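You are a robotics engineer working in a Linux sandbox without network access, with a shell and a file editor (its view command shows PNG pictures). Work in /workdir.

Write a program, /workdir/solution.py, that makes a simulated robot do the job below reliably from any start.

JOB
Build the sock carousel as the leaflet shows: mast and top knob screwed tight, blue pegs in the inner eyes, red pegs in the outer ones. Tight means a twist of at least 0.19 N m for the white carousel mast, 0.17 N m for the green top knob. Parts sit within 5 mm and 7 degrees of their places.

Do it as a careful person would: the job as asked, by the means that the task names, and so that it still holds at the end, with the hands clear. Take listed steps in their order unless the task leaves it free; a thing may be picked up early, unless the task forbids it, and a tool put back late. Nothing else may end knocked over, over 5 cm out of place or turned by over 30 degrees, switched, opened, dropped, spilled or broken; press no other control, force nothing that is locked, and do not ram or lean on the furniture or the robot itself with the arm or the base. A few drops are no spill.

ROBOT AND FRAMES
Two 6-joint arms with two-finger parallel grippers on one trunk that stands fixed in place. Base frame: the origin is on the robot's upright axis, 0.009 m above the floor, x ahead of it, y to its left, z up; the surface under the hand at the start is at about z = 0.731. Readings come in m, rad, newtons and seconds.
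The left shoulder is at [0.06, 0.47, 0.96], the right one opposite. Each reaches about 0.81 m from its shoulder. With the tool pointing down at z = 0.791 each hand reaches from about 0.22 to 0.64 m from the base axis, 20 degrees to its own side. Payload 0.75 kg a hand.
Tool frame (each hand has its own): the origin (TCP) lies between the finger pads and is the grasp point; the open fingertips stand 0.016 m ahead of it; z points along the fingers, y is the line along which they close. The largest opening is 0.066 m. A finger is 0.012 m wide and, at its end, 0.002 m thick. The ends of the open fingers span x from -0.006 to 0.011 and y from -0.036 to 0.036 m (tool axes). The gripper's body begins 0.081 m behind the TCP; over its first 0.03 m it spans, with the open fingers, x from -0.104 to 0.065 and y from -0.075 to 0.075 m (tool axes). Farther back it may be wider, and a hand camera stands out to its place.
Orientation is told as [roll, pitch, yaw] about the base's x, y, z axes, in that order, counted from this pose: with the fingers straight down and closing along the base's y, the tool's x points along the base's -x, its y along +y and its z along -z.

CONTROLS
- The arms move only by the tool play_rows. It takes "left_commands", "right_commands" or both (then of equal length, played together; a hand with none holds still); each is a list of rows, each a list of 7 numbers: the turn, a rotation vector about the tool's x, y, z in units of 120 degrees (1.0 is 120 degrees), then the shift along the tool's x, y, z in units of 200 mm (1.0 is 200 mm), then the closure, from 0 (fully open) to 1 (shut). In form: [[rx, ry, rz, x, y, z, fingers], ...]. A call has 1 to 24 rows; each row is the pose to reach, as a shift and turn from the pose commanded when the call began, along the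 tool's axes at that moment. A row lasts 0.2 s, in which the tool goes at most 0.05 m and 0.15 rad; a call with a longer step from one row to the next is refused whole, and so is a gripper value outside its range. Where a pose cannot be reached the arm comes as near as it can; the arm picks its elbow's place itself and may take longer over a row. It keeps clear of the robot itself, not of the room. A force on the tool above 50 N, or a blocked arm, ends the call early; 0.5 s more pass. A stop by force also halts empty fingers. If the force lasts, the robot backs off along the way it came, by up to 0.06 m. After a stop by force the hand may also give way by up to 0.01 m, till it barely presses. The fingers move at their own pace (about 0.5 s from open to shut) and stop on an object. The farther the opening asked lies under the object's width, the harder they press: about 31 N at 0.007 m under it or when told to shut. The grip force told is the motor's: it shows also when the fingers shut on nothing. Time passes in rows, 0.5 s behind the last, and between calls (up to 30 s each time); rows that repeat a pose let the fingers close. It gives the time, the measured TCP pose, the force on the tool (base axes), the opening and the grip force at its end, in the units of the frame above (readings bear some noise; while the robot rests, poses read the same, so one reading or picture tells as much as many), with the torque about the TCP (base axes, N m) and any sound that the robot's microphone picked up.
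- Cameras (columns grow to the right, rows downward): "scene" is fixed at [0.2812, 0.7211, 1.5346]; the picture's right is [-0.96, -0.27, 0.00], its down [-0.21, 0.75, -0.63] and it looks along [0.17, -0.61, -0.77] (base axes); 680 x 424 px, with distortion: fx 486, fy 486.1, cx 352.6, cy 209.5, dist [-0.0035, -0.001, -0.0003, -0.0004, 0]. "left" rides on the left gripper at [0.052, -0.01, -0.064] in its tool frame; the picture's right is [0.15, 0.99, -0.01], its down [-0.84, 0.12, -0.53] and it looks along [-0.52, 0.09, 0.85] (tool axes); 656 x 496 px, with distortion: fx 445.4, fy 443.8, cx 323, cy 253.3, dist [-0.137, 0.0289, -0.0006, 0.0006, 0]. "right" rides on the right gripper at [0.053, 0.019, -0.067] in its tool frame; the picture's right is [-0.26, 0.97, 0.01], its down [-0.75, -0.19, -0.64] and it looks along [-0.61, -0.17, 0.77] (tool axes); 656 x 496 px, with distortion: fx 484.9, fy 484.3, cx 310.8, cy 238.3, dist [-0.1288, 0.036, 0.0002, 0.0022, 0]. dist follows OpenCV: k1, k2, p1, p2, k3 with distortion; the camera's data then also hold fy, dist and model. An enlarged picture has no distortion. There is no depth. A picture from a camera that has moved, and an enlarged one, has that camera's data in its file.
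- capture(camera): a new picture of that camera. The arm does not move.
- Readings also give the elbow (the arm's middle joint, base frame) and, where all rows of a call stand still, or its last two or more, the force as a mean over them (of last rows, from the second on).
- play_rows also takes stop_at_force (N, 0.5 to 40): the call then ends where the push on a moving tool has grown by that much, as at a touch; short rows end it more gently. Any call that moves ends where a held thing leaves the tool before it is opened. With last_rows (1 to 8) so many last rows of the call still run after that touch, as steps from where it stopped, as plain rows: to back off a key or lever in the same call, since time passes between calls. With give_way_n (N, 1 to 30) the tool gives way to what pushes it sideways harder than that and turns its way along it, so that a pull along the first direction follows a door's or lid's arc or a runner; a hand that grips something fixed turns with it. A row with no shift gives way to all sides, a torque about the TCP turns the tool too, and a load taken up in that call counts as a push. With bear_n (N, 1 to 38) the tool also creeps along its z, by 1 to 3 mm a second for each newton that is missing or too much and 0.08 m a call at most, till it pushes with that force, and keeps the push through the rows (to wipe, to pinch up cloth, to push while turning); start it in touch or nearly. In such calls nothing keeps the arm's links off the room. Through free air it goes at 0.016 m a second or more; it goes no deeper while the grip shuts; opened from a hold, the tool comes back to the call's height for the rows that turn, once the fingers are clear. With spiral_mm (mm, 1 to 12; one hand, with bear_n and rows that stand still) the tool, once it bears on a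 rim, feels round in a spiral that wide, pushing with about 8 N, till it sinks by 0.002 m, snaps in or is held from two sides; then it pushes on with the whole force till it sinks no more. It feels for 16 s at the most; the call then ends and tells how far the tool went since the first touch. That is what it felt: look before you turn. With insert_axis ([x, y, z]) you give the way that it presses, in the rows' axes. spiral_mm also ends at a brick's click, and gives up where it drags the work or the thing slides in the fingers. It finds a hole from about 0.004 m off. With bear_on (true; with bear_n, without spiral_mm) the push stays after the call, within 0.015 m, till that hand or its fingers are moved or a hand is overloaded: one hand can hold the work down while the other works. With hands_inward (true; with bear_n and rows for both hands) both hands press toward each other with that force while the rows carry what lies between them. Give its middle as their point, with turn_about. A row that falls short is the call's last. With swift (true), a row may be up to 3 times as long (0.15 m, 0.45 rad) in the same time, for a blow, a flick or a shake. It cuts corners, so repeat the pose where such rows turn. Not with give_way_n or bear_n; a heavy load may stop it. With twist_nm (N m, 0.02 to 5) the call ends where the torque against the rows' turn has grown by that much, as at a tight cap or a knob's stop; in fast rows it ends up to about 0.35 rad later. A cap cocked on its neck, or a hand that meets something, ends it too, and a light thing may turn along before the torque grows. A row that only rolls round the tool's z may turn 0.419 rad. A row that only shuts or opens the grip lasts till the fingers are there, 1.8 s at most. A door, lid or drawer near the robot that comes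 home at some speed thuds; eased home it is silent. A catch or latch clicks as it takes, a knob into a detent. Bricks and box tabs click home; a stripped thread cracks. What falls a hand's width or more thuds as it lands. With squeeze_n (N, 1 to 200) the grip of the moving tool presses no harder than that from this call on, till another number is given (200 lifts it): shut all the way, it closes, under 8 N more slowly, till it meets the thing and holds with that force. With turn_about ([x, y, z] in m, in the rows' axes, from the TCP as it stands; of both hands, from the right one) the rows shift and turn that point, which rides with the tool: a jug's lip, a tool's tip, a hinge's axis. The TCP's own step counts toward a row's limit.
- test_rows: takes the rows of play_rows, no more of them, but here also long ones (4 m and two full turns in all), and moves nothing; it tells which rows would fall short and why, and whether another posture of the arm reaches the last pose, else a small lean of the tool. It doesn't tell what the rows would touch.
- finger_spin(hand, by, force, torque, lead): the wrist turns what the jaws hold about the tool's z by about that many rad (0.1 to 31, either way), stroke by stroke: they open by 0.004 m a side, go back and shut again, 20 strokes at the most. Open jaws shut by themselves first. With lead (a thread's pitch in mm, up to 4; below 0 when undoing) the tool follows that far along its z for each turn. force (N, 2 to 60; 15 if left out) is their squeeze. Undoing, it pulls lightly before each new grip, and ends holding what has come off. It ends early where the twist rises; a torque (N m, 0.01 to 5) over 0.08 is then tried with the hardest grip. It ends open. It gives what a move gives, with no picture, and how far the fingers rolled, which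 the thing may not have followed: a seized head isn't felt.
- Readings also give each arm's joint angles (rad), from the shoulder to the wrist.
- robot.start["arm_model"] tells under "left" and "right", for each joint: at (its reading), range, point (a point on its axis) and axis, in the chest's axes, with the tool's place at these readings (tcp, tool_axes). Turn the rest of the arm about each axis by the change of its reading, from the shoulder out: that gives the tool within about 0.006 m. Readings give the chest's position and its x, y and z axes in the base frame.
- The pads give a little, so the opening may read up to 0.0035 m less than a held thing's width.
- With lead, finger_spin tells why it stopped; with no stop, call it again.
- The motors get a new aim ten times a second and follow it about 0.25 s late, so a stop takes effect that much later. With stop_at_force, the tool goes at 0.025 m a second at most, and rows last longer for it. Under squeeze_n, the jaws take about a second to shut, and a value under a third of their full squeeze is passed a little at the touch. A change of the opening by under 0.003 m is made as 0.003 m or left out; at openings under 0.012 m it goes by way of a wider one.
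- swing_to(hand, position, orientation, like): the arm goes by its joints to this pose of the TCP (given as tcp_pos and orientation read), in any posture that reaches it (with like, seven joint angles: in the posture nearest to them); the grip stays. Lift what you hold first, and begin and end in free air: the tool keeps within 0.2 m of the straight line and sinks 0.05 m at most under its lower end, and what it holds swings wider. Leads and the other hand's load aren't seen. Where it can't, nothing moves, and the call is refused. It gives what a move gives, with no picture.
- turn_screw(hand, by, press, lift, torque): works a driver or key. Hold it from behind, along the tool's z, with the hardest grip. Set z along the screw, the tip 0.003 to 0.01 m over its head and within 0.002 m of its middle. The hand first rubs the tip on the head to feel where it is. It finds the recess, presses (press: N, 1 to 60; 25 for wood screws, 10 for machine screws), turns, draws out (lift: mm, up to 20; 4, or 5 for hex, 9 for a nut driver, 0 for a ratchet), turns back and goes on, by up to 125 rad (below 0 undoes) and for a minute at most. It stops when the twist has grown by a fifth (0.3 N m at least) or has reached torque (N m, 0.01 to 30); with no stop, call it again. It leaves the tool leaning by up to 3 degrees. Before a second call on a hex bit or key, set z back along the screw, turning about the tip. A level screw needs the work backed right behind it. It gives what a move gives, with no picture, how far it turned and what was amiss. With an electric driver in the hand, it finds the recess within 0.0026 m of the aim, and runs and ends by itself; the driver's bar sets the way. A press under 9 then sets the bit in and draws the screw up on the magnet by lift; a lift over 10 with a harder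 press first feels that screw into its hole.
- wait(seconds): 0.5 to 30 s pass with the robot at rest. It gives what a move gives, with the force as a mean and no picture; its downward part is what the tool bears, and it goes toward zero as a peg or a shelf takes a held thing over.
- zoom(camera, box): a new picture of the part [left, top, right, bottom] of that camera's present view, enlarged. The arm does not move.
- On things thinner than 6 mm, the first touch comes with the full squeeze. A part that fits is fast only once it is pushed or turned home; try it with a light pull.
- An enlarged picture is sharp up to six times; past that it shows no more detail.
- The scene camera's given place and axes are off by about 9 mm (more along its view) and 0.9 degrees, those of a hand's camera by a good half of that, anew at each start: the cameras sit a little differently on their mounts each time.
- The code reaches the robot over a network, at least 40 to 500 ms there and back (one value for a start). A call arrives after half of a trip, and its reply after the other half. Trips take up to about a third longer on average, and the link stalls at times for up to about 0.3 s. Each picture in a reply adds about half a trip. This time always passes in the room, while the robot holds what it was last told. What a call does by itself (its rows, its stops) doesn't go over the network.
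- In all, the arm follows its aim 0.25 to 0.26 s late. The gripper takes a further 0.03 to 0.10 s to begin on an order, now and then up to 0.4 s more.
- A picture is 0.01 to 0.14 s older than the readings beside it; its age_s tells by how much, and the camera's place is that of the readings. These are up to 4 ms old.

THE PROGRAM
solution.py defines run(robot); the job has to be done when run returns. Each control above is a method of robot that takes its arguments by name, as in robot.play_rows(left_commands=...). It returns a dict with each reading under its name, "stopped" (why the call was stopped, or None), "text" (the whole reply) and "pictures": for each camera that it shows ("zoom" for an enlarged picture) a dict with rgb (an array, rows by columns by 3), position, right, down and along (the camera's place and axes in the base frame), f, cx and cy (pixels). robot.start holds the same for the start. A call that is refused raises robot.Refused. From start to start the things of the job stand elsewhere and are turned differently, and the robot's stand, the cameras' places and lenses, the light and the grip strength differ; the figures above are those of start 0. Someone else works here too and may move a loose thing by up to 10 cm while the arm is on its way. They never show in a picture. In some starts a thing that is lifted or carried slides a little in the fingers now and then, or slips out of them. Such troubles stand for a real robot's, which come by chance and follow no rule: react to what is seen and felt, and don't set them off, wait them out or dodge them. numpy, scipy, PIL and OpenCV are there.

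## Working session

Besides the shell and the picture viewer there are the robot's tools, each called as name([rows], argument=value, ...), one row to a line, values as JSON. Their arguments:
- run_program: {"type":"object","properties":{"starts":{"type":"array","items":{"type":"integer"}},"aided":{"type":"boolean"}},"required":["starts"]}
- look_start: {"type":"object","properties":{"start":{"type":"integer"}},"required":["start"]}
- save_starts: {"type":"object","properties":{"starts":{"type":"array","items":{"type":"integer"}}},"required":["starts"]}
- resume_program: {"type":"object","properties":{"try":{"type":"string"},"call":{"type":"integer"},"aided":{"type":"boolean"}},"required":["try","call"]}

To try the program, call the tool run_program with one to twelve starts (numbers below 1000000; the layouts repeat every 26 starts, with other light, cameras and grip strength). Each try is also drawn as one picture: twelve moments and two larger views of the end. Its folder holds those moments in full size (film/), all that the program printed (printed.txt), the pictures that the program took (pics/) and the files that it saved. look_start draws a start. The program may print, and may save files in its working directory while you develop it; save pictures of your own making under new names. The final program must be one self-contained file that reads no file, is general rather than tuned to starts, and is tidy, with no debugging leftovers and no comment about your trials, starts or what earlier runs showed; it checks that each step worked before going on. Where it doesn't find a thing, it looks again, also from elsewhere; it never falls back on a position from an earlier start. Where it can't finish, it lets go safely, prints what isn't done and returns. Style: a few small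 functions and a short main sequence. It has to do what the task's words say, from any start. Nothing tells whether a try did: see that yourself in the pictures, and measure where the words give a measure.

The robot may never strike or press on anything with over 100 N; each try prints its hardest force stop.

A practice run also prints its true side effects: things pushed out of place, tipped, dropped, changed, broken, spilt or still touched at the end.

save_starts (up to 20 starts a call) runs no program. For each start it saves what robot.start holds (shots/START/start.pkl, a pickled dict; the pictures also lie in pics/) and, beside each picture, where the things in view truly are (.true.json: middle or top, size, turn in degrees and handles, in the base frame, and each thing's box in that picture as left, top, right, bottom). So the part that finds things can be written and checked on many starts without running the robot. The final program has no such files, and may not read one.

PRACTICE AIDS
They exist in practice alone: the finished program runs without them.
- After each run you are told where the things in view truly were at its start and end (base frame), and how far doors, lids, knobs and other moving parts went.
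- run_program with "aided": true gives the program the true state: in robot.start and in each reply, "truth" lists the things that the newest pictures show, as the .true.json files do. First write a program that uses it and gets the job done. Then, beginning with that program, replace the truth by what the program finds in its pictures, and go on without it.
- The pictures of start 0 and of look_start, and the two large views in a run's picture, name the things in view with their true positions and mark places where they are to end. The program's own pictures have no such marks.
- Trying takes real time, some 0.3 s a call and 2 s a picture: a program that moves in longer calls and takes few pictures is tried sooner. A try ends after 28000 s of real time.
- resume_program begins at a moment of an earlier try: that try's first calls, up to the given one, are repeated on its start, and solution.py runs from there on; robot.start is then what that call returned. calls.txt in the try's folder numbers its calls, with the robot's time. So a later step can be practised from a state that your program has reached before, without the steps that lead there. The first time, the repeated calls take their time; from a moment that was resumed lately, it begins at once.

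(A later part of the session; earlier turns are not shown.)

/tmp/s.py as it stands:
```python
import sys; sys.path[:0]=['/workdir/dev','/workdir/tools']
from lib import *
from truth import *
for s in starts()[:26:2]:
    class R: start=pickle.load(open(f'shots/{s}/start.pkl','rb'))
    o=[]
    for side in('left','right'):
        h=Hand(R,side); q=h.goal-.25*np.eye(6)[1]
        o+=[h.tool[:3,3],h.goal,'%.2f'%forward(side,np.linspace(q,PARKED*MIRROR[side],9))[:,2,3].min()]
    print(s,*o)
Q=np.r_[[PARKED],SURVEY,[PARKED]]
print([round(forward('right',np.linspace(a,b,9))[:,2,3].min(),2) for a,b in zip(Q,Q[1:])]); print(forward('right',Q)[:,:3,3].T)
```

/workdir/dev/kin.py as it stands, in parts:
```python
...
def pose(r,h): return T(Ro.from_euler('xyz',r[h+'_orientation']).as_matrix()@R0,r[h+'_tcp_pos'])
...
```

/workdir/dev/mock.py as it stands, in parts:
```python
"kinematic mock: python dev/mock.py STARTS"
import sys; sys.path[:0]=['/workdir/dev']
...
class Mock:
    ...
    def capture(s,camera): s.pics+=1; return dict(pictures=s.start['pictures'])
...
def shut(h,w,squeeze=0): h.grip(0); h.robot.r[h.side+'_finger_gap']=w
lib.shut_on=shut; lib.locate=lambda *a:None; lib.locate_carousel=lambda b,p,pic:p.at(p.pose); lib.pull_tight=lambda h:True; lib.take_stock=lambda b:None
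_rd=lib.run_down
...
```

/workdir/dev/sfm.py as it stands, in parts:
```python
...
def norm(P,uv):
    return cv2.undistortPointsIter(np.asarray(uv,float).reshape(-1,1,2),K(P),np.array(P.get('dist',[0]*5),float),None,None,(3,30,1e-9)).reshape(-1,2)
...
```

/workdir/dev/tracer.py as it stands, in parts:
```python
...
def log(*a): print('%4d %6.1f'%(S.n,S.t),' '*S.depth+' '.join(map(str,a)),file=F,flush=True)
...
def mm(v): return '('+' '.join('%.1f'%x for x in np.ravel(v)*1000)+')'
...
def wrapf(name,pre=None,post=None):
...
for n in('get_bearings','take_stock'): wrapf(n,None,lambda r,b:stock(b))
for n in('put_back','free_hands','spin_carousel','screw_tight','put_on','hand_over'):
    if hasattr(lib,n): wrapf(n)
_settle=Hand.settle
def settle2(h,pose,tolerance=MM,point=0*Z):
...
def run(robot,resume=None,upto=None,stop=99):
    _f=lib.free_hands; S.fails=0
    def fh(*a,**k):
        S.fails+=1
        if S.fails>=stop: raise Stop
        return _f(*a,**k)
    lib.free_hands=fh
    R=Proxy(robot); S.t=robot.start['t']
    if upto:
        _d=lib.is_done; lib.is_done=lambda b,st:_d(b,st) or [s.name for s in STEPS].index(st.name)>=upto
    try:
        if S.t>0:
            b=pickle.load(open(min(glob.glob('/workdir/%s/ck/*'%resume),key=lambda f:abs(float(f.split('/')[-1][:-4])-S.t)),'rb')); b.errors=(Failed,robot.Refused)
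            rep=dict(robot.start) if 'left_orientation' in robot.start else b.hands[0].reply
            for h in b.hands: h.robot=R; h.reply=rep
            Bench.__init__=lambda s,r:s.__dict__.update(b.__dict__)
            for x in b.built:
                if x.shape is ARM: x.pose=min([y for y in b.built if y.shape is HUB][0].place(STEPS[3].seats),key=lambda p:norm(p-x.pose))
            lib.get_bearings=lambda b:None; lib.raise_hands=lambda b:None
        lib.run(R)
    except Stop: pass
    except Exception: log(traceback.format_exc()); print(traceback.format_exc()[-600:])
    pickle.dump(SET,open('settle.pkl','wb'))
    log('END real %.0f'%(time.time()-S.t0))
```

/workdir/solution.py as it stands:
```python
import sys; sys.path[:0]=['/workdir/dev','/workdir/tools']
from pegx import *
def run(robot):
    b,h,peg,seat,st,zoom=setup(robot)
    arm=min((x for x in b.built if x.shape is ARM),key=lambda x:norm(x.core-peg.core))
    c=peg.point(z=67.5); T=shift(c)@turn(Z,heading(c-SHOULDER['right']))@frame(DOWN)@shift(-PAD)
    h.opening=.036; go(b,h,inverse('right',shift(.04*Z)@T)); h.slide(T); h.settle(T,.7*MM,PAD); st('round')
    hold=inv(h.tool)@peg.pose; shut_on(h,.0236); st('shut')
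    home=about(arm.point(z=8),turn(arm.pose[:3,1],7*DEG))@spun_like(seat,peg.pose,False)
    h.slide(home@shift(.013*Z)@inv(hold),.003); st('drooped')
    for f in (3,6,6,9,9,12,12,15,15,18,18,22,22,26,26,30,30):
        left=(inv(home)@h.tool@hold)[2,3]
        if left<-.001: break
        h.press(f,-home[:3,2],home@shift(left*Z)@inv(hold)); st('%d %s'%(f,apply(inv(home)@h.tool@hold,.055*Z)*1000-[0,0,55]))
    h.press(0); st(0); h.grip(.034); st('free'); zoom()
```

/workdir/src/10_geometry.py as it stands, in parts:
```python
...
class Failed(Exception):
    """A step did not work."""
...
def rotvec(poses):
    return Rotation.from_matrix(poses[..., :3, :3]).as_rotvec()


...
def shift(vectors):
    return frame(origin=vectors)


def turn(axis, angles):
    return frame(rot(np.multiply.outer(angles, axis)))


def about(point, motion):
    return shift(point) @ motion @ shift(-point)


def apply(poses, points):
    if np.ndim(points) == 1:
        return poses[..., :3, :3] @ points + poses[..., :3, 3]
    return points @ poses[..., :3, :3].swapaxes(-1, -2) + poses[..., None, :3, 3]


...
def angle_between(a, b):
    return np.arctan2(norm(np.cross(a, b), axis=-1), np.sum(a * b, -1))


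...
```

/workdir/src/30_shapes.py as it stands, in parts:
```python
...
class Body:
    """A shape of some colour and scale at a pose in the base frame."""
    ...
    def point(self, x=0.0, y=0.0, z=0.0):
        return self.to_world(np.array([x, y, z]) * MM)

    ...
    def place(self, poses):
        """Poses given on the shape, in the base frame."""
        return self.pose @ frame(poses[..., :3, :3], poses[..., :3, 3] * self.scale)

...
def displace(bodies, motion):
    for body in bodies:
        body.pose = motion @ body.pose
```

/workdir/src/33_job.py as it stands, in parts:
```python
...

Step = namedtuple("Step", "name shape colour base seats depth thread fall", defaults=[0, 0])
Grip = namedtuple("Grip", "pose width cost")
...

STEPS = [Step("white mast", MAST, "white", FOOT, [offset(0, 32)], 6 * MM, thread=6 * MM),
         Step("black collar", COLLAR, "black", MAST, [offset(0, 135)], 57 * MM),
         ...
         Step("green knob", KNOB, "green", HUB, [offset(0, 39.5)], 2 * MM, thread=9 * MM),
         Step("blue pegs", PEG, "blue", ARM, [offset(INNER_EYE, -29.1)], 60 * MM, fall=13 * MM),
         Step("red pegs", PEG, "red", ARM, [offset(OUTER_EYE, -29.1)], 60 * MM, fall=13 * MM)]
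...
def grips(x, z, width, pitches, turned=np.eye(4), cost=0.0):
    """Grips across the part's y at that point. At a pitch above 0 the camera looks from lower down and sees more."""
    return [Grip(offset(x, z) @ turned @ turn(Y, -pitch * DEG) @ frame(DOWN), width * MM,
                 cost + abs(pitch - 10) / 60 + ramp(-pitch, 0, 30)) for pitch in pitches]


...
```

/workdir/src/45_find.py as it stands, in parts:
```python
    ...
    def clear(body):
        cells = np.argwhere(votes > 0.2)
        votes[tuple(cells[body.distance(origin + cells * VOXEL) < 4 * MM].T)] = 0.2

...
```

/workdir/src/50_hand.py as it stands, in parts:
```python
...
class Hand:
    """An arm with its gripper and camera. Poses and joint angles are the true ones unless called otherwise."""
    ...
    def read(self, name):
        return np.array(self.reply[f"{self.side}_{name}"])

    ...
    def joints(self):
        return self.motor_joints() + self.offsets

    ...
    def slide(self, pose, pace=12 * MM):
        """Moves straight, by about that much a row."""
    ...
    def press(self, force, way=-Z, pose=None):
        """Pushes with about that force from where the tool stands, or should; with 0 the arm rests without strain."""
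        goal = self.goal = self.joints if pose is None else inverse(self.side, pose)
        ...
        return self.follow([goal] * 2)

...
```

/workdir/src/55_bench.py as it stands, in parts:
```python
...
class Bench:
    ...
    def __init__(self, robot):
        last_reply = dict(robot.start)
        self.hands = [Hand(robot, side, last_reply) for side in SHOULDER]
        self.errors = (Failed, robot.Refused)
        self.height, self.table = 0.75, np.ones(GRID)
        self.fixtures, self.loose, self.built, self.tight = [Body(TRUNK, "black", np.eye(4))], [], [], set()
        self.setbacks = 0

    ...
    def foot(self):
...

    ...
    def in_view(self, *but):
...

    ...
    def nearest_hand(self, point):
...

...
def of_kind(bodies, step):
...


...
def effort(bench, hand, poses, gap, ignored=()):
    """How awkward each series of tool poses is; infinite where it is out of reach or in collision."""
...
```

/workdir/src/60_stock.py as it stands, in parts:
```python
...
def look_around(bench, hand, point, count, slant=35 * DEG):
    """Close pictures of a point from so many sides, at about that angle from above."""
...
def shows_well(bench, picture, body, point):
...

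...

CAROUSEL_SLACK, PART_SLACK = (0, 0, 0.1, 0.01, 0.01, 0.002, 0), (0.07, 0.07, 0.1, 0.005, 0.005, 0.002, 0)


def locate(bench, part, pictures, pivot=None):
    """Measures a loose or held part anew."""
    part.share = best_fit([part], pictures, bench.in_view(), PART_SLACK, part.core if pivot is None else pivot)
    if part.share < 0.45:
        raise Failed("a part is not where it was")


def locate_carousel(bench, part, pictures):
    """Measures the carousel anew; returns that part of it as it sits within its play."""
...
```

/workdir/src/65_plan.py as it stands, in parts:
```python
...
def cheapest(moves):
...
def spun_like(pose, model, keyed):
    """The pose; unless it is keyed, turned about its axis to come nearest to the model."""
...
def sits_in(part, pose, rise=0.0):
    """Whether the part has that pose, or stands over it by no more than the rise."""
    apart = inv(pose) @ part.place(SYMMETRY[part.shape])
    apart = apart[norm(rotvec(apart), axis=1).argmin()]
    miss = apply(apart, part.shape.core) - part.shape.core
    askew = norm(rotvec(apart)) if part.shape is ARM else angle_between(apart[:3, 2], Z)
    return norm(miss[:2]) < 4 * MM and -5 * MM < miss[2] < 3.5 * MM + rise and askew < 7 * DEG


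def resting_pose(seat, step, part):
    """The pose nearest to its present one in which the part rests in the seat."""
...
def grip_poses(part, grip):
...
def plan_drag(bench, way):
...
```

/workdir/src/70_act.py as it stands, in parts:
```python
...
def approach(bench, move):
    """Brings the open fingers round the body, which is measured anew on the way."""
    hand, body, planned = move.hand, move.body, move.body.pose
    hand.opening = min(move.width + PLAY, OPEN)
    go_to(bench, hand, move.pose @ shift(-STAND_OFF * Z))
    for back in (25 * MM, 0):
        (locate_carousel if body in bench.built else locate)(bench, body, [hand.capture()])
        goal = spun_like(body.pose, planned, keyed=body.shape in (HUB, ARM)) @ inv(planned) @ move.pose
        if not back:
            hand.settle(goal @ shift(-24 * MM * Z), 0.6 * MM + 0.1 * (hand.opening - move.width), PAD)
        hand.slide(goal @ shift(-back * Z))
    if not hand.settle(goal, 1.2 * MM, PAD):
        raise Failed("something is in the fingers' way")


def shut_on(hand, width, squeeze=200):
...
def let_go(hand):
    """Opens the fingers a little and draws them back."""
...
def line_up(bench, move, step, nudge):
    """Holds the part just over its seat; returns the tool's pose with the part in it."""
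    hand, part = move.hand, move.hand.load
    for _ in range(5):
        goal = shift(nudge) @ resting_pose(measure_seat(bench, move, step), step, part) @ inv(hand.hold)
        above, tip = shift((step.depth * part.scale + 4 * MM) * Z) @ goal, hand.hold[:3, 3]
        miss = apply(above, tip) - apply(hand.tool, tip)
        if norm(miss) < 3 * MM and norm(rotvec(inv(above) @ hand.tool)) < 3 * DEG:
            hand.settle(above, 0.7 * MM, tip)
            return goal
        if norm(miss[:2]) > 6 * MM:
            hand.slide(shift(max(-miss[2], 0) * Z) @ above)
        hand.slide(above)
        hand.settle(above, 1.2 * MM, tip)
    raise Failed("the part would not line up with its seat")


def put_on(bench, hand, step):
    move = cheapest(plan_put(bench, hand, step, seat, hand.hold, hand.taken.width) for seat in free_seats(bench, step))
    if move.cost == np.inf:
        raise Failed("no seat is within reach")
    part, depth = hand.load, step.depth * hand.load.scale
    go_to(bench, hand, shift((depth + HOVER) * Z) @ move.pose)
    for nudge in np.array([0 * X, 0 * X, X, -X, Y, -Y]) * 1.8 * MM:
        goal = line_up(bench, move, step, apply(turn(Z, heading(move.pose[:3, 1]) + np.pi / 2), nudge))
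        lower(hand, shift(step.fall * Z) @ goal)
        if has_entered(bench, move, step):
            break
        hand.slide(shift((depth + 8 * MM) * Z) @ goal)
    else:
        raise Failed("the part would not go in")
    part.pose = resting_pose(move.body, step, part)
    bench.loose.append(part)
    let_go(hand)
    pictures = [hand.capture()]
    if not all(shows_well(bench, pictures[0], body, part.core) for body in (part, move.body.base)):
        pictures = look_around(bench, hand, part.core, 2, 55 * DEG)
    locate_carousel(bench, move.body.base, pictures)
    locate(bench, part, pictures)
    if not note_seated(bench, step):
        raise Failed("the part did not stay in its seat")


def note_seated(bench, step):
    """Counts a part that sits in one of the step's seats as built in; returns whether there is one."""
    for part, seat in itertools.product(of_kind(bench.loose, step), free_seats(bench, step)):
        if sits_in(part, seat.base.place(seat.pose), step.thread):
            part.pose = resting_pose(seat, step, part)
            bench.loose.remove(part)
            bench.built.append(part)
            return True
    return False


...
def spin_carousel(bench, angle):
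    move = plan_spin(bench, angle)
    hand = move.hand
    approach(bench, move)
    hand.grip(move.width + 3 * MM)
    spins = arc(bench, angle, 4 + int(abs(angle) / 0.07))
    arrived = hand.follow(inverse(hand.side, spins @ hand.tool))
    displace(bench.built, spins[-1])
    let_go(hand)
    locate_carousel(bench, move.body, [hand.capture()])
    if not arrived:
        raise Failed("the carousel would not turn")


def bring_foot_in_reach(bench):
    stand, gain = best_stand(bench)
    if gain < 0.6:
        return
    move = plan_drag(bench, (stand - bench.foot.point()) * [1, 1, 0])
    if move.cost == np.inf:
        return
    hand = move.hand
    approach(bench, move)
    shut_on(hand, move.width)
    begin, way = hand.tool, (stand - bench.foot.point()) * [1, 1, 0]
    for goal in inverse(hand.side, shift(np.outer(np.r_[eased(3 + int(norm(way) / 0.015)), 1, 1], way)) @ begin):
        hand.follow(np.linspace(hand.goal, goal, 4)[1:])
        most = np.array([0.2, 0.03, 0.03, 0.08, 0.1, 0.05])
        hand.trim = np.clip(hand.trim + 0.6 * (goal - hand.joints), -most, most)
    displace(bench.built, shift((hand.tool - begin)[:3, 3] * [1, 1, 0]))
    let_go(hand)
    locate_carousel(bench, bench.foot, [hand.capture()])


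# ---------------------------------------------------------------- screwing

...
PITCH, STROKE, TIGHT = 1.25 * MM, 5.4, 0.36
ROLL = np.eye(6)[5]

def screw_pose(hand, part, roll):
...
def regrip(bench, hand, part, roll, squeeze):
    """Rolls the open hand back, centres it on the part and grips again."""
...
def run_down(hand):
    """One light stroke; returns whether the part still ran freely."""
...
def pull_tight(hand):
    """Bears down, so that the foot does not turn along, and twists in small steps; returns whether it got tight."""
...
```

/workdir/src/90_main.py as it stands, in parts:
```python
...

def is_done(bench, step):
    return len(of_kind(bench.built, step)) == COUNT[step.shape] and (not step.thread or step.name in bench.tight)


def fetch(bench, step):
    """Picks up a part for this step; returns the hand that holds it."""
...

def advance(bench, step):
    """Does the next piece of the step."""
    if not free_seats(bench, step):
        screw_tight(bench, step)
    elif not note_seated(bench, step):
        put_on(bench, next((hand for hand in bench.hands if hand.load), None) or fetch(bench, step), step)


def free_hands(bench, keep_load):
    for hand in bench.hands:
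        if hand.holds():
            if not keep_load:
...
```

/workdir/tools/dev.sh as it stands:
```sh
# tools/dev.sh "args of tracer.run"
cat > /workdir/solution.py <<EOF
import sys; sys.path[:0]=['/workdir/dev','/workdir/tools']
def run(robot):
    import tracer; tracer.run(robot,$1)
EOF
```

```bash
cd /workdir
python - <<'EOF'
import sys,re; sys.path.insert(0,'/workdir/tools'); from ed import *
sub('33_','"name shape colour base seats depth thread fall", defaults=[0, 0]','"name shape colour base seats depth rise", defaults=[0]')
sub('33_','''STEPS = [Step("white mast"''','''# A part slides in by the depth; by the rise it then still has to be screwed or pressed home.
STEPS = [Step("white mast"''')
for f in ('33_job','65_plan','70_act','90_main'):
    p='/workdir/src/%s.py'%f; s=open(p).read()
    s=s.replace('step.thread','step.rise').replace('thread=','rise=').replace('60 * MM, fall=13 * MM','47 * MM, rise=13 * MM').replace('shift(step.fall * Z) @ goal','goal')
    open(p,'w').write(s)
sub('33_','''PAD = ''','''SPIN_GRIPS = [grip for way in QUARTERS[::2] for grip in grips(26, 25, 12, (-15, 0, 15), way)]
PRESS_GRIPS = grips(0, 67.5, 23.6, PITCHES[3:-3])
PAD = ''')
sub('55_','''self.fixtures, self.loose, self.built, self.tight = [Body(TRUNK, "black", np.eye(4))], [], [], set()
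        self.setbacks = 0''','''self.fixtures, self.loose, self.built = [Body(TRUNK, "black", np.eye(4))], [], []
        self.not_home, self.setbacks = {}, 0''')
fn('plan_drag','')
fn('plan_spin','''
def plan_lead(bench, parts, ways, motions):
    """The best of these ways to grip one of these parts of the carousel and lead it through the motions."""
    moves, motions = [], np.r_[motions, shift(40 * MM * Z) @ motions[-1:]]
    for hand, part, grip in itertools.product(bench.hands, parts, ways):
        poses, width = grip_poses(part, grip), grip.width * part.scale
        costs = effort(bench, hand, np.stack([poses @ shift(-STAND_OFF * Z), poses], 1), width + PLAY) + grip.cost
        costs += effort(bench, hand, motions @ poses[:, None], width + PLAY, bench.built)
        moves.append(Move(costs.min(), hand, part, poses[costs.argmin()], width))
    return cheapest(moves)


def plan_spin(bench, angle):
    return plan_lead(bench, [part for part in bench.built if part.shape is ARM], SPIN_GRIPS, arc(bench, angle, 9))
''')
sub('70_','plan_drag(bench, (stand - bench.foot.point()) * [1, 1, 0])','plan_lead(bench, [bench.foot], GRIPS[FOOT], shift(np.outer([0, 0.5, 1], stand - bench.foot.point())))')
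sub('70_','''    hand, body, planned = move.hand, move.body, move.body.pose
''','''    if move.cost == np.inf:
        raise Failed("no hand can get at the part")
    hand, body, planned = move.hand, move.body, move.body.pose
''')
sub('90_','''    if move.cost == np.inf:
        raise Failed("no such part lies where it can be taken")
''','')
sub('70_','''            part.pose = resting_pose(seat, step, part)
            bench.loose.remove(part)
            bench.built.append(part)
''','''            if part.shape is not PEG:
                part.pose = resting_pose(seat, step, part)
            if step.rise:
                bench.not_home[part] = seat
            bench.loose.remove(part)
            bench.built.append(part)
''')
sub('70_','''    pictures = [hand.capture()]
    if not all(shows_well(bench, pictures[0], body, part.core) for body in (part, move.body.base)):
        pictures = look_around(bench, hand, part.core, 2, 55 * DEG)
    locate_carousel(bench, move.body.base, pictures)
    locate(bench, part, pictures)
    if not note''','''    look_back(bench, hand, part, move.body)
    if not note''')
sub('70_','''def put_on(bench''','''def look_back(bench, hand, part, seat):
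    """Measures a part that has just been let go, and the carousel; returns the pose of the seat as seen."""
    pictures = [hand.capture()]
    if not all(shows_well(bench, pictures[0], body, part.core) for body in (part, seat.base)):
        pictures = look_around(bench, hand, part.core, 2, 55 * DEG)
    base = locate_carousel(bench, seat.base, pictures)
    locate(bench, part, pictures)
    return base.place(seat.pose)


def put_on(bench''')
sub('70_','# ---------------------------------------------------------------- screwing','# ---------------------------------------------------------------- screwing and pressing home')
fn('screw_tight','''
def screw_home(bench, part, seat):
    bring_foot_in_reach(bench)
    hand = bench.nearest_hand(bench.foot.point())
    approach(bench, Move(0, hand, part, screw_pose(hand, part, -STROKE / 2), SCREW_GRIPS[part.shape][1] * part.scale))
    for _ in range(16):
        regrip(bench, hand, part, -STROKE / 2, 16)
        ran_freely = run_down(hand)
        left = (part.pose - seat.base.place(seat.pose))[2, 3]
        displace([part], shift(-min(left, PITCH * (hand.joints[5] + STROKE / 2) / (2 * np.pi)) * Z))
        if not ran_freely:
            break
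    regrip(bench, hand, part, -0.5, 200)
    is_tight = pull_tight(hand)
    let_go(hand)
    hand.slide(shift(30 * MM * Z) @ hand.tool)
    if not is_tight or not sits_in(locate_carousel(bench, part, [hand.capture()]), seat.base.place(seat.pose)):
        raise Failed("the part did not screw down tight")


def push_along(hand, pose, way, most):
    """Pushes along a line through the pose; whenever the tool stops sinking it pushes harder, up to that force."""
    force = 3
    while force <= most:
        left = (pose - hand.tool)[:3, 3] @ way
        if left < -12 * MM or not hand.press(force, way, shift(-left * way) @ pose):
            break
        force += 3 * (left - (pose - hand.tool)[:3, 3] @ way < 1.5 * MM)
    hand.press(0)


def press_home(bench, peg, seat):
    """The eye grips the peg and its arm droops under the push, so the hand tilts along with it."""
    droop = lambda: about(seat.base.point(z=8), turn(seat.base.pose[:3, 1], np.array([0, DROOP])))
    for most in (30, 36, 39):
        move = plan_lead(bench, [peg], PRESS_GRIPS, droop() @ shift(-13 * MM * Z))
        approach(bench, move)
        hand = move.hand
        home = spun_like(seat.base.place(seat.pose), peg.pose, keyed=False)
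        level = home @ inv(peg.pose) @ hand.tool
        shut_on(hand, move.width)
        push_along(hand, droop()[1] @ level, -(droop()[1] @ home)[:3, 2], most)
        hand.slide(level)
        peg.pose = home
        let_go(hand)
        if sits_in(peg, look_back(bench, hand, peg, seat)):
            return
    raise Failed("the peg would not go home")
''')
sub('70_','ROLL = np.eye(6)[5]','ROLL, DROOP = np.eye(6)[5], 7 * DEG')
fn('is_done','''
def is_done(bench, step):
    return len(of_kind(bench.built, step)) == COUNT[step.shape] and not of_kind(bench.not_home, step)
''')
fn('advance','''
def advance(bench, step):
    """Does the next piece of the step."""
    if bench.not_home:
        (part, seat), = bench.not_home.items()
        (press_home if part.shape is PEG else screw_home)(bench, part, seat)
        part.pose = spun_like(seat.base.place(seat.pose), part.pose, keyed=False)
        bench.not_home.clear()
    elif not note_seated(bench, step):
        put_on(bench, next((hand for hand in bench.hands if hand.load), None) or fetch(bench, step), step)
''')
sub('dev/tracer.py',"'screw_tight','put_on'","'screw_home','press_home','put_on'")
sub('dev/tracer.py',"_settle=Hand.settle","""def push2(h,pose,way,most,_f=lib.push_along):
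    o=[]; p=h.press
    def g(f,*a): r=p(f,*a); o.append('%d/%.0f:%.1f'%(f,h.read('force')[2],1000*(pose-h.tool)[:3,3]@way)); g.d=(h.tool-pose)[:3,3] if f else g.d; return r
    h.press=g
    try: _f(h,pose,way,most)
    finally: del h.press
    log('push',*o,mm(g.d))
lib.push_along=push2
wrapf('look_back',lambda *a:None,lambda r,b,h,p,s:'rel%s tilt %.1f'%(mm(apply(inv(r),p.core)-p.shape.core*p.scale),angle_between(r[:3,2],p.axis)/DEG))
_settle=Hand.settle""")
sub('dev/tracer.py',"            for x in b.built:\n                if x.shape is ARM: x.pose=min([y for y in b.built if y.shape is HUB][0].place(STEPS[3].seats),key=lambda p:norm(p-x.pose))\n","            b.__dict__.setdefault('not_home',{})\n")
sub('dev/mock.py',"lib.pull_tight=lambda h:True;","lib.pull_tight=lambda h:True; lib.push_along=lambda h,p,w,m:h.slide(p);")
EOF
OMP_NUM_THREADS=1 python dev/mock.py 12 && sh tools/dev.sh "stop=1,resume='runs/029_start12'"
```

```text
12 (727 605) [look 5] (607 500) m:R75/1.8 c:L25/0.9 h:R10/0.5 a:L37/1.1 a:L18/1.6 SPIN45 a:L37/2.3 a:L25/1.7 k:L25/0.7 b:R10/0.1 b:R18/0.4 b:R10/0.5 b:R25/0.5 r:R10/0.1 r:R31/0.6 r:R31/0.7 r:R-0/1.9 | sim 1844 calls 827 pics 277 cpu 36
```

```bash
cd /workdir && python - <<'EOF'
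import sys,re; sys.path.insert(0,'/workdir/tools'); from ed import *
sub('70_','''    locate(bench, part, pictures)
    return base''','''    trials = [part.at(shift(height * MM * Z) @ part.pose) for height in (0, 6, 12, -6, -12)]
    part.pose = max(trials, key=lambda trial: fit([trial], pictures, bench.in_view(part), slack=PART_SLACK).share).pose
    locate(bench, part, pictures)
    return base''')
sub('dev/mock.py',"lib.pull_tight=","lib.look_back=lambda b,h,p,s:s.base.place(s.pose); lib.pull_tight=")
EOF
```

```text
(no output)
```

resume_program(try="029_start12", call=706, aided=true)

```text
start 12: the program ran to its end; ended at 1589 s after 230 calls; force stops 0; side effects: none; picture: runs/035_start12/film.png
truly, at the start (base frame, m): weighted carousel foot middle [0.531, -0.085, 0.77], turned -93.0 degrees; black thrust collar middle [0.586, 0.129, 0.755], turned -1.0 degrees; green square hub middle [0.507, -0.264, 0.765], turned -59.0 degrees; white carousel arm middle [0.355, 0.231, 0.768], turned -95.0 degrees; blue swivel peg middle [0.424, -0.382, 0.79], turned 135.0 degrees; red swivel peg middle [0.417, -0.238, 0.79], turned -87.0 degrees; white carousel arm middle [0.405, 0.226, 0.768], turned -95.0 degrees; blue swivel peg middle [0.33, -0.29, 0.79], turned -87.0 degrees; red swivel peg middle [0.42, -0.286, 0.79], turned -87.0 degrees; white carousel arm middle [0.458, 0.236, 0.764], turned 85.0 degrees; blue swivel peg middle [0.422, -0.334, 0.79], turned -148.0 degrees; red swivel peg middle [0.332, -0.338, 0.79], turned 113.0 degrees; white carousel arm middle [0.506, 0.202, 0.768], turned -119.0 degrees; blue swivel peg middle [0.334, -0.386, 0.79], turned -102.0 degrees; red swivel peg middle [0.328, -0.242, 0.79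], turned 5.0 degrees; white carousel mast middle [0.487, -0.451, 0.763], turned -109.0 degrees
truly, at the end (base frame, m): weighted carousel foot middle [0.35, -0.053, 0.77], turned -97.0 degrees; green square hub middle [0.349, -0.053, 0.939], turned 82.0 degrees; white carousel arm middle [0.338, -0.13, 0.944], turned -98.0 degrees; blue swivel peg middle [0.339, -0.127, 0.937], turned 166.0 degrees; red swivel peg middle [0.417, -0.238, 0.79], turned -88.0 degrees; white carousel arm middle [0.36, 0.024, 0.944], turned 82.0 degrees; blue swivel peg middle [0.33, -0.29, 0.79], turned -88.0 degrees; red swivel peg middle [0.419, -0.286, 0.79], turned -88.0 degrees; white carousel arm middle [0.272, -0.042, 0.944], turned 172.0 degrees; blue swivel peg middle [0.359, 0.021, 0.953], turned 102.0 degrees; red swivel peg middle [0.332, -0.338, 0.79], turned 113.0 degrees; white carousel arm middle [0.426, -0.064, 0.944], turned -8.0 degrees; blue swivel peg middle [0.424, -0.063, 0.937], turned -145.0 degrees; red swivel peg middle [0.327, -0.242, 0.79], turned 5.0 degrees; white carousel mast middle [0.35, -0.053, 0.877], turned -81.0 degrees; green top knob middle [0.35, -0.053, 0.976], turned 9.0 degrees
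Setback: the part did not stay in its seat
```

```bash
cd /workdir && cut -c1-330 runs/035_start12/log.txt | grep -v "shut_on\|approach ->\|fit " ; tail -22 runs/035_start12/log.txt | grep "fit " | cut -c1-120
```

```text
   0 1205.3 advance CKPT blue pegs real 0
   0 1205.3  approach PEG right cost 0.1 at (420.8 -381.1 833.3) tilt 10 q[ 0.24  0.22  2.13  0.02  0.63 -0.04]
   9 1217.3  put_on 
  11 1224.1   line_up right cost 0.0 at (343.4 -127.1 988.9) tilt 11 q[ 0.89  0.18  1.59 -0.01  1.17  0.11] nudge(0.0 0.0 0.0)
  54 1312.9   line_up -> off(-0.1 -0.4 50.4)
  59 1318.8   lower -> left -2.2 off(-0.2 -0.8 -2.2) <0.0 0.2 -0.4> F[1.4 0.6 5.4] T[-0.26  0.26 -0.02] gap 22.0
  60 1318.8   has_entered -> True
  64 1325.9   look_back -> rel(0.3 0.7 7.7) tilt 2.3
  64 1325.9 advance CKPT blue pegs real 165
  64 1325.9  press_home 
  64 1325.9   approach PEG right cost 0.1 at (343.8 -126.0 986.1) tilt 9 q[ 0.89  0.21  1.55 -0.02  1.22  0.15]
  89 1361.8   push 3/4:9.3 3/8:8.8 6/8:8.1 9/9:7.0 12/16:6.4 15/17:5.9 18/22:5.1 21/24:4.5 24/26:2.9 24/29:2.2 27/30:-0.9 27/33:-1.6 30/35:-2.0 0/1:1.0 (-9.2 0.6 -2.0)
  94 1366.6   look_back -> rel(-0.3 0.6 0.7) tilt 0.9
  94 1366.6 advance CKPT blue pegs real 229
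  94 1366.6  approach PEG right cost 0.4 at (329.3 -385.2 833.6) tilt 17 q[ 0.09  0.06  2.39  0.47  0.72 -1.84]
 105 1383.1  put_on 
 108 1392.7   line_up right cost 0.1 at (422.9 -60.7 990.4) tilt 18 q[ 0.84  0.46  1.18  0.03  1.19 -0.03] nudge(0.0 0.0 0.0)
 129 1434.9   line_up -> off(0.0 -0.1 51.4)
 133 1442.3   lower -> left -1.7 off(-0.1 -1.1 -1.7) <-0.2 0.1 -0.1> F[3.3 3.6 5.2] T[-0.28  0.21  0.  ] gap 22.0
 134 1442.3   has_entered -> True
 138 1446.0   look_back -> rel(0.0 -0.6 11.0) tilt 0.4
 138 1446.0 advance CKPT blue pegs real 325
 138 1446.0  press_home 
 138 1446.0   approach PEG right cost 0.2 at (422.2 -61.6 990.0) tilt 17 q[ 0.83  0.47  1.16  0.05  1.22 -0.1 ]
 163 1476.4   push 3/-0:15.8 3/-0:16.1 6/3:15.2 9/8:13.6 9/11:12.8 12/11:11.4 15/18:8.6 15/19:5.1 15/19:0.7 15/22:-0.1 18/27:-1.0 21/30:-1.4 24/27:-1.6 27/37:-1.9 30/41:-2.8 0/1:0.6 (-1.2 -9.3 -2.8)
 168 1481.4   look_back -> rel(0.2 0.4 0.2) tilt 1.6
 168 1481.4 advance CKPT blue pegs real 384
 168 1481.4  approach PEG right cost 0.6 at (419.1 -334.1 833.2) tilt 24 q[ 0.26  0.54  1.63  0.21  1.35 -2.71]
 178 1497.4  put_on 
 181 1507.0   line_up right cost 0.1 at (356.5 23.2 990.8) tilt 24 q[ 1.05  0.49  1.16 -0.07  1.07  0.1 ] nudge(0.0 0.0 0.0)
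 220 1577.9    settle 0.7 2.5 2.2 1.9 2.5 2.0 (0.1 0.0 2.0)
 220 1577.9   line_up -> off(0.1 0.0 53.0)
 225 1584.1   lower -> left -0.2 off(-0.1 -0.1 -0.2) <0.1 0.1 -0.2> F[2.3 2.7 4.5] T[-0.09  0.12 -0.02] gap 22.0
 226 1584.1   has_entered -> True
 230 1588.8   look_back -> rel(-1.4 0.8 16.4) tilt 2.6
 230 1588.8   FAILED in put_on the part did not stay in its seat
 230 1588.8 END real 512
 216 1572.0    fit PEG 0.92 (0.2 0.0 -0.1) <0.2 -0.4 6.1> err(-3.5 2.3 -2.4)
 216 1572.0    fit PEG/2p 0.79 (0.6 -1.4 3.0) <-0.2 -1.6 -11.7> err(-2.6 0.9 0.6)
 216 1572.0    fit FOOTx11/2p 0.84 (-0.2 0.0 -0.0) <-0.0 0.0 0.0> err(-4.2 2.0 -0.2)
 216 1572.0    fit ARM/2p 0.82 (-0.1 0.2 0.1) <-0.2 0.0 -0.2> err(-2.8 2.1 -2.7)
 226 1584.1    fit PEG 0.88 (-0.1 0.0 -0.1) <-0.3 0.5 -0.4> err(-2.5 1.5 -2.3)
 226 1584.1    fit FOOTx11 0.53 (3.1 -0.5 -1.8) <-0.0 0.0 2.5> err(-1.2 1.4 -2.0)
 226 1584.1    fit ARM 0.56 (0.2 0.2 -0.3) <-0.1 0.0 -0.1> err(-3.0 2.0 -2.0)
 230 1588.8    fit FOOTx11 0.75 (-2.6 -0.3 1.3) <0.0 -0.0 -2.4> err(-3.7 1.1 -0.6)
 230 1588.8    fit ARM 0.75 (-0.1 -0.1 0.1) <0.0 -0.0 -0.0> err(-2.6 1.1 -3.1)
 230 1588.8    fit PEG 0.86 (0.1 -1.6 4.5) <2.5 -0.1 0.1> err(-2.3 1.7 -3.4)
 230 1588.8    fit PEG 0.85 (-0.3 -1.9 -1.0) <2.3 0.2 -0.1> err(-2.8 1.3 -2.9)
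 230 1588.8    fit PEG 0.85 (-0.7 -2.3 -6.4) <2.1 0.4 -0.5> err(-3.3 0.8 -2.4)
 230 1588.8    fit PEG 0.29 (3.8 1.8 1.7) <-1.4 4.1 -0.1> err(0.0 3.8 -12.2)
 230 1588.8    fit PEG 0.07 (0.8 0.0 -0.0) <0.0 0.4 -0.0> err(-1.8 2.5 -20.0)
 230 1588.8    fit PEG 0.85 (-0.3 -0.2 0.4) <0.1 0.2 0.1> err(-2.7 1.5 -3.0)
```

```bash
cd /workdir && sed -n '7,32p' runs/035_start12/log.txt | cut -c1-120;  cd runs/035_start12/fits; ls | head -22 | tr '\n' ' '; python /workdir/tools/mont.py /workdir/view/a.png 3 500 $(ls *_1.jpg | head -3) $(ls *_1.jpg | head -3 | sed s/_1/_0/)
```

```text
   9 1217.3  fit PEG 0.77 (-0.7 -0.2 0.5) <0.2 0.5 -2.2> err(-5.1 1.4 0.2)
   9 1217.3  put_on 
  11 1224.1   line_up right cost 0.0 at (343.4 -127.1 988.9) tilt 11 q[ 0.89  0.18  1.59 -0.01  1.17  0.11] nudge(0.0 0.
  12 1224.1    fit PEG 0.76 (0.1 0.0 -0.2) <-0.2 0.1 -1.6> err(-4.5 2.0 -1.3)
  21 1243.4    fit PEG 0.76 (0.0 0.0 -0.0) <0.1 -0.0 -1.0> err(-4.5 2.1 -1.5)
  21 1243.4    fit PEG/2p 0.55 (3.4 -1.6 1.7) <-1.8 1.1 7.7> err(-1.5 -0.2 0.2)
  21 1243.4    fit FOOTx9/2p 0.74 (-3.7 0.4 1.8) <-0.0 0.0 -0.3> err(-7.2 2.0 1.4)
  21 1243.4    fit ARM/2p 0.87 (0.1 0.2 -0.0) <0.1 -0.0 0.2> err(-7.4 1.4 -1.2)
  24 1253.9    fit PEG 0.84 (0.1 0.4 0.1) <2.1 0.1 -0.7> err(-4.4 2.2 -1.3)
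  32 1264.1    fit PEG 0.80 (0.0 0.0 -0.0) <0.1 -0.1 -0.2> err(-4.2 2.3 -1.3)
  32 1264.1    fit PEG/2p 0.59 (0.9 -0.6 2.2) <1.6 -1.9 6.0> err(-2.9 2.2 1.0)
  32 1264.1    fit FOOTx9/2p 0.74 (3.3 -0.3 -0.4) <-0.0 0.0 0.1> err(-4.0 1.7 1.0)
  32 1264.1    fit ARM/2p 0.86 (-0.1 0.2 0.1) <0.0 -0.0 0.2> err(-4.2 1.2 -1.5)
  34 1273.9    fit PEG 0.80 (-0.4 -0.4 0.2) <-1.5 1.0 -4.4> err(-4.1 1.6 -1.5)
  42 1285.4    fit PEG 0.84 (0.1 0.0 -0.1) <-0.1 0.4 -0.9> err(-4.3 1.8 -1.7)
  42 1285.4    fit PEG/2p 0.61 (1.5 -1.5 1.7) <-2.0 -1.3 17.6> err(-2.3 -0.4 0.1)
  42 1285.4    fit FOOTx9/2p 0.72 (-0.7 0.2 0.3) <-0.0 0.0 0.0> err(-4.7 1.9 1.4)
  42 1285.4    fit ARM/2p 0.82 (0.0 -0.5 -0.1) <0.1 -0.0 0.1> err(-4.8 0.7 -1.4)
  44 1295.0    fit PEG 0.88 (-0.1 0.3 0.0) <1.5 0.6 4.3> err(-4.4 1.3 -1.5)
  53 1309.9    fit PEG 0.84 (0.0 0.0 -0.0) <0.0 -0.2 3.0> err(-4.3 1.4 -1.5)
  53 1309.9    fit PEG/2p 0.94 (0.6 -0.8 2.1) <0.2 -1.3 14.8> err(-3.5 0.6 0.5)
  53 1309.9    fit FOOTx9/2p 0.76 (0.4 -0.2 -0.1) <-0.0 0.0 0.1> err(-4.2 1.7 1.3)
  53 1309.9    fit ARM/2p 0.81 (0.0 -0.1 -0.0) <0.1 -0.0 0.0> err(-4.3 0.9 -1.4)
  54 1312.9   line_up -> off(-0.1 -0.4 50.4)
  59 1318.8   lower -> left -2.2 off(-0.2 -0.8 -2.2) <0.0 0.2 -0.4> F[1.4 0.6 5.4] T[-0.26  0.26 -0.02] gap 22.0
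  60 1318.8    fit PEG 0.91 (0.1 -0.1 -0.0) <-0.3 0.0 0.9> err(-3.1 1.3 -1.0)
0003_0.jpg 0005_0.jpg 0009_0.jpg 0012_0.jpg 0021_0.jpg 0021_1.jpg 0024_0.jpg 0032_0.jpg 0032_1.jpg 0034_0.jpg 0042_0.jpg 0042_1.jpg 0044_0.jpg 0053_0.jpg 0053_1.jpg 0060_0.jpg 0064_0.jpg 0070_0.jpg 0072_0.jpg 0094_0.jpg 0098_0.jpg 0100_0.jpg 
```

View /workdir/view/a.png

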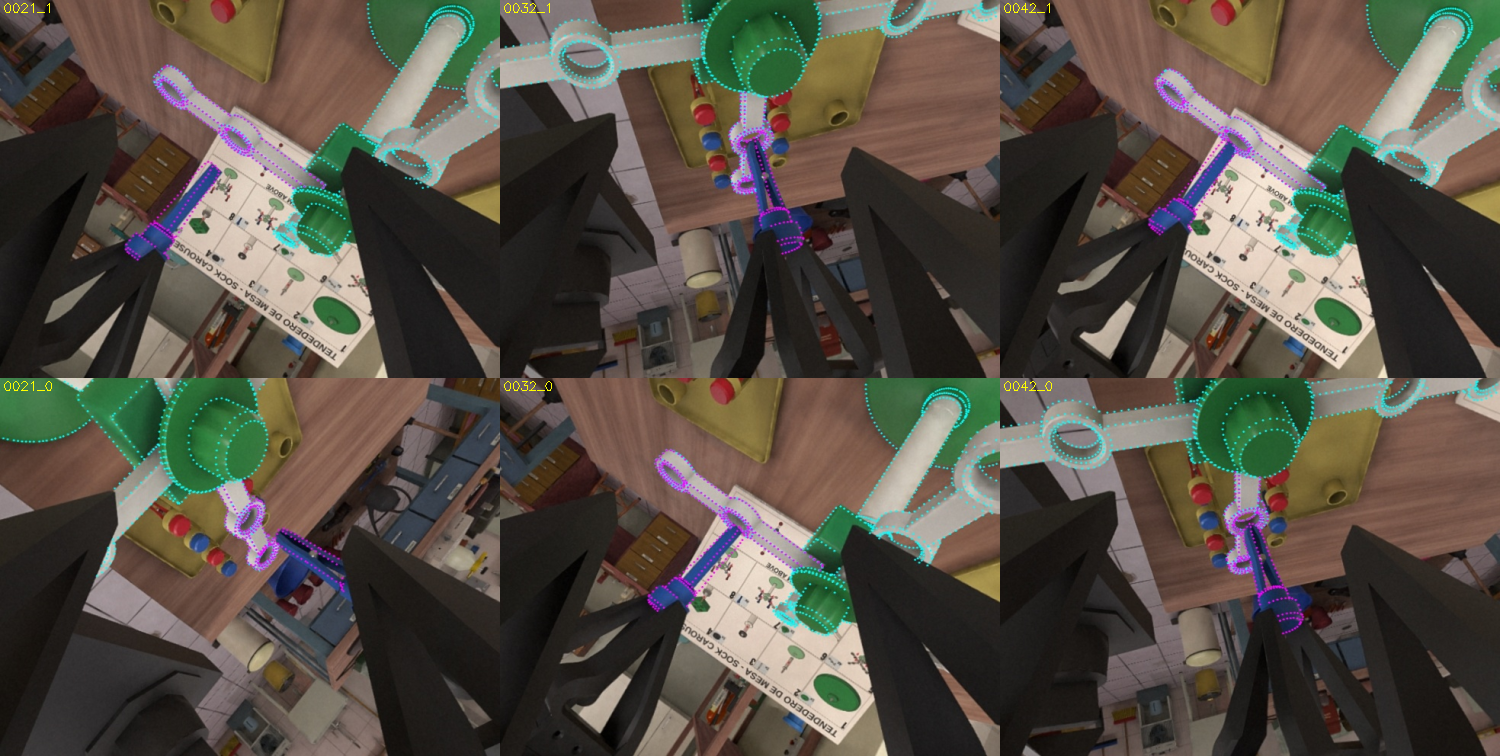

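```bash
cd /workdir && python - <<'EOF'
import sys,re; sys.path.insert(0,'/workdir/tools'); from ed import *
p='/workdir/src/33_job.py'; s=open(p).read(); open(p,'w').write(s.replace('47 * MM, rise=13 * MM','49 * MM, rise=11 * MM'))
sub('65_','or stands over it by no more than the rise','or stands about the rise over it')
sub('65_','3.5 * MM + rise and askew < 7 * DEG','3.5 * MM + 2 * rise and askew < (7 + rise / MM) * DEG')
sub('60_','''CAROUSEL_SLACK, PART_SLACK = (0, 0, 0.1, 0.01, 0.01, 0.002, 0), (0.07, 0.07, 0.1, 0.005, 0.005, 0.002, 0)
''','''CAROUSEL_SLACK = (0, 0, 0.1, 0.01, 0.01, 0.002, 0)


def slack_of(part):
    return 0.07, 0.07, 0.7 if part.shape is PEG else 0.1, 0.005, 0.005, 0.002, 0
''')
sub('60_','bench.in_view(), PART_SLACK','bench.in_view(), slack_of(part)')
sub('70_','slack=PART_SLACK','slack=slack_of(part)')
sub('70_','''    for _ in range(5):
        goal = shift(nudge)''','''    for tolerance in (3, 3, 3.5, 4, 5, 6):
        goal = shift(nudge)''')
sub('70_','norm(miss) < 3 * MM and norm(rotvec(inv(above) @ hand.tool)) < 3 * DEG','norm(miss) < tolerance * MM and norm(rotvec(inv(above) @ hand.tool)) < tolerance * DEG')
EOF
sh tools/dev.sh "stop=2,resume='runs/035_start12'"; grep -n " 1481.4" runs/035_start12/calls.txt
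```

```text
873:873 1481.4 s play_rows
874:874 1481.4 s capture
```

resume_program(try="035_start12", call=874, aided=true)

```text
start 12: the program ran to its end; ended at 2597 s after 618 calls; force stops 1, the hardest at 51 N; side effects: none; picture: runs/036_start12/film.png
truly, at the start (base frame, m): weighted carousel foot middle [0.531, -0.085, 0.77], turned -93.0 degrees; black thrust collar middle [0.586, 0.129, 0.755], turned -1.0 degrees; green square hub middle [0.507, -0.264, 0.765], turned -59.0 degrees; white carousel arm middle [0.355, 0.231, 0.768], turned -95.0 degrees; blue swivel peg middle [0.424, -0.382, 0.79], turned 135.0 degrees; red swivel peg middle [0.417, -0.238, 0.79], turned -87.0 degrees; white carousel arm middle [0.405, 0.226, 0.768], turned -95.0 degrees; blue swivel peg middle [0.33, -0.29, 0.79], turned -87.0 degrees; red swivel peg middle [0.42, -0.286, 0.79], turned -87.0 degrees; white carousel arm middle [0.458, 0.236, 0.764], turned 85.0 degrees; blue swivel peg middle [0.422, -0.334, 0.79], turned -148.0 degrees; red swivel peg middle [0.332, -0.338, 0.79], turned 113.0 degrees; white carousel arm middle [0.506, 0.202, 0.768], turned -119.0 degrees; blue swivel peg middle [0.334, -0.386, 0.79], turned -102.0 degrees; red swivel peg middle [0.328, -0.242, 0.79], turned 5.0 degrees; white carousel mast middle [0.487, -0.451, 0.763], turned -109.0 degrees
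truly, at the end (base frame, m): weighted carousel foot middle [0.4, -0.023, 0.77], turned -140.0 degrees; green square hub middle [0.401, -0.023, 0.939], turned 24.0 degrees; white carousel arm middle [0.33, -0.055, 0.944], turned -156.0 degrees; blue swivel peg middle [0.332, -0.054, 0.937], turned 108.0 degrees; red swivel peg middle [0.517, 0.028, 0.936], turned 178.0 degrees; white carousel arm middle [0.472, 0.008, 0.944], turned 24.0 degrees; blue swivel peg middle [0.371, 0.045, 0.937], turned -114.0 degrees; red swivel peg middle [0.284, -0.075, 0.935], turned -126.0 degrees; white carousel arm middle [0.369, 0.048, 0.944], turned 114.0 degrees; blue swivel peg middle [0.469, 0.007, 0.937], turned 42.0 degrees; red swivel peg middle [0.452, -0.139, 0.936], turned -84.0 degrees; white carousel arm middle [0.432, -0.094, 0.944], turned -66.0 degrees; blue swivel peg middle [0.432, -0.092, 0.937], turned 157.0 degrees; red swivel peg middle [0.349, 0.093, 0.936], turned -93.0 degrees; white carousel mast middle [0.4, -0.023, 0.877], turned -118.0 degrees; green top knob middle [0.4, -0.023, 0.976], turned -28.0 degrees
Setback: the carousel is not where it was
```

```bash
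cd /workdir && cut -c1-330 runs/036_start12/log.txt | grep "push\|CKPT\|look_back\|NOTE\|FAIL\|take_stock\|spin\|END"; grep -B8 FAILED runs/036_start12/log.txt | cut -c1-150
```

```text
   0 1481.4 advance CKPT blue pegs real 0
  45 1566.4   look_back -> rel(-1.7 0.4 15.7) tilt 2.9
  45 1566.4 advance CKPT blue pegs real 95
  68 1596.1   push 3/6:17.0 3/8:16.6 6/11:15.9 9/10:15.2 12/18:14.3 15/18:13.7 18/20:12.4 21/21:3.2 21/27:-1.3 21/33:-2.1 24/36:-2.4 27/36:-2.6 30/38:-2.8 0/4:1.1 (-13.2 1.9 -2.8)
  73 1601.0   look_back -> rel(-0.4 -0.1 0.7) tilt 3.2
  73 1601.0 advance CKPT blue pegs real 153
 118 1689.0   look_back -> rel(-0.9 0.5 13.7) tilt 2.9
 118 1689.0 advance CKPT blue pegs real 283
 144 1728.6   push 3/5:15.4 3/8:15.1 6/10:14.9 9/15:14.2 12/16:13.8 15/16:12.8 18/23:12.4 21/26:10.8 21/28:10.3 24/25:7.1 24/29:3.3 24/30:0.4 24/32:-0.7 27/34:-1.0 30/35:-2.2 0/-0:0.8 (-1.1 -8.7 -2.3)
 149 1733.6   look_back -> rel(-0.5 -0.4 0.2) tilt 2.7
 149 1733.6 advance CKPT red pegs real 355
 192 1810.5   look_back -> rel(0.0 0.2 10.8) tilt 1.5
 192 1810.5 advance CKPT red pegs real 468
 222 1852.4   push 3/2:17.7 3/6:15.9 3/6:15.8 6/7:13.0 6/9:11.6 9/13:10.2 12/12:7.1 12/16:5.6 15/16:3.8 15/21:3.0 18/23:1.4 18/24:0.7 21/27:-1.1 21/24:-2.0 24/28:-4.8 24/31:-5.7 27/34:-7.3 27/35:-8.2 30/35:-9.5 0/9:-2.5 (-9.9 0.5 -9.7)
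 227 1857.4   look_back -> rel(-0.3 0.7 0.5) tilt 2.2
 227 1857.4 advance CKPT red pegs real 553
 275 1958.5    FAILED in has_entered the carousel is not where it was
 275 1958.5 take_stock 
 350 2094.8 take_stock -> foot (396.5 -21.6 748.6) scale 0.999 PEG(414.2 -237.7 807.0)/1/0.64 PEG(323.7 -241.8 810.3)/1/0.46
 350 2094.8 advance CKPT red pegs real 898
 387 2198.3   look_back -> rel(-0.5 0.1 13.9) tilt 3.1
 387 2198.3 advance CKPT red pegs real 1038
 418 2241.9   push 3/3:18.0 3/8:16.0 3/8:15.6 6/10:14.7 9/9:14.0 12/13:12.2 12/15:11.5 15/19:9.7 15/20:9.0 18/23:5.4 18/21:2.4 18/23:0.7 18/23:0.0 21/25:-3.9 21/28:-5.3 24/30:-6.8 27/32:-8.8 27/34:-9.2 30/35:-11.0 30/37:-12.0 0/7:-3.5 (-8.3 -4.5 -12.2)
 423 2247.2   look_back -> rel(-0.4 0.3 -0.1) tilt 2.8
 423 2247.2 advance CKPT red pegs real 1140
 470 2329.3   look_back -> rel(-1.0 1.2 12.5) tilt 1.2
 470 2329.3 advance CKPT red pegs real 1248
 499 2372.7   push 3/2:15.8 3/8:14.2 3/7:13.3 6/7:12.4 9/9:11.4 12/15:10.0 15/14:7.9 15/19:6.3 15/20:5.5 18/22:4.5 21/26:2.1 21/25:-1.5 21/24:-6.3 21/26:-7.0 24/30:-7.8 27/30:-10.3 27/34:-11.2 30/37:-13.3 0/6:-4.6 (-7.0 3.9 -14.4)
 504 2377.7   look_back -> rel(0.3 -0.0 0.5) tilt 2.3
 504 2377.7 advance CKPT red pegs real 1356
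 572 2516.4   look_back -> rel(-1.5 0.6 10.2) tilt 0.8
 572 2516.4 advance CKPT red pegs real 1607
 602 2561.7   NOTE play_rows stopped in row 2 (left hand): the force on the tool passed its limit at 51 N (the readings are from after the stop); the commanded pose is now the measured one
 603 2562.6   push 3/0:17.8 3/5:18.3 6/5:13.2 6/9:11.3 6/10:11.3 9/11:9.1 9/13:8.3 12/13:5.3 12/17:5.0 15/21:3.4 15/24:2.1 18/27:-1.9 18/28:-5.1 18/28:-5.7 21/32:-7.3 21/34:-8.6 24/34:-10.3 24/45:-7.2 27/37:-6.8 30/4:0.2 0/0:2.8 (-7.1 11.4 0.4)
 615 2577.6   look_back -> rel(-0.5 -0.3 1.1) tilt 2.8
 618 2596.9 END real 1735
 261 1929.3    fit ARM/2p 0.92 (0.1 -0.0 -0.1) <0.0 0.2 0.1> err(-3.4 1.0 -2.0)
 261 1929.3   line_up -> off(0.4 -0.3 53.7)
 266 1944.8   lower -> left -1.4 off(-0.2 -1.2 -1.4) <-0.1 0.0 -0.1> F[3.4 2.9 6.2] T[-0.21  0.23 -0.03] gap 22.0
 267 1944.8    fit PEG 0.80 (-0.1 -0.1 0.1) <-0.3 0.0 -1.6> err(-3.5 1.0 -2.2)
 275 1958.5    fit PEG 0.81 (-0.0 -0.0 0.0) <-0.0 0.0 -0.5> err(-3.5 0.9 -1.4)
 275 1958.5    fit PEG/2p 0.76 (0.1 -0.3 2.2) <0.2 -0.3 0.8> err(-3.4 0.6 0.9)
 275 1958.5    fit FOOTx14/2p 0.50 (0.9 -0.7 -0.1) <-0.0 0.0 0.0> err(-2.9 1.2 0.7)
 275 1958.5    fit ARM/2p 0.42 (-0.3 1.6 -1.1) <0.1 0.3 2.4> err(-3.0 3.6 -0.1)
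 275 1958.5    FAILED in has_entered the carousel is not where it was
```

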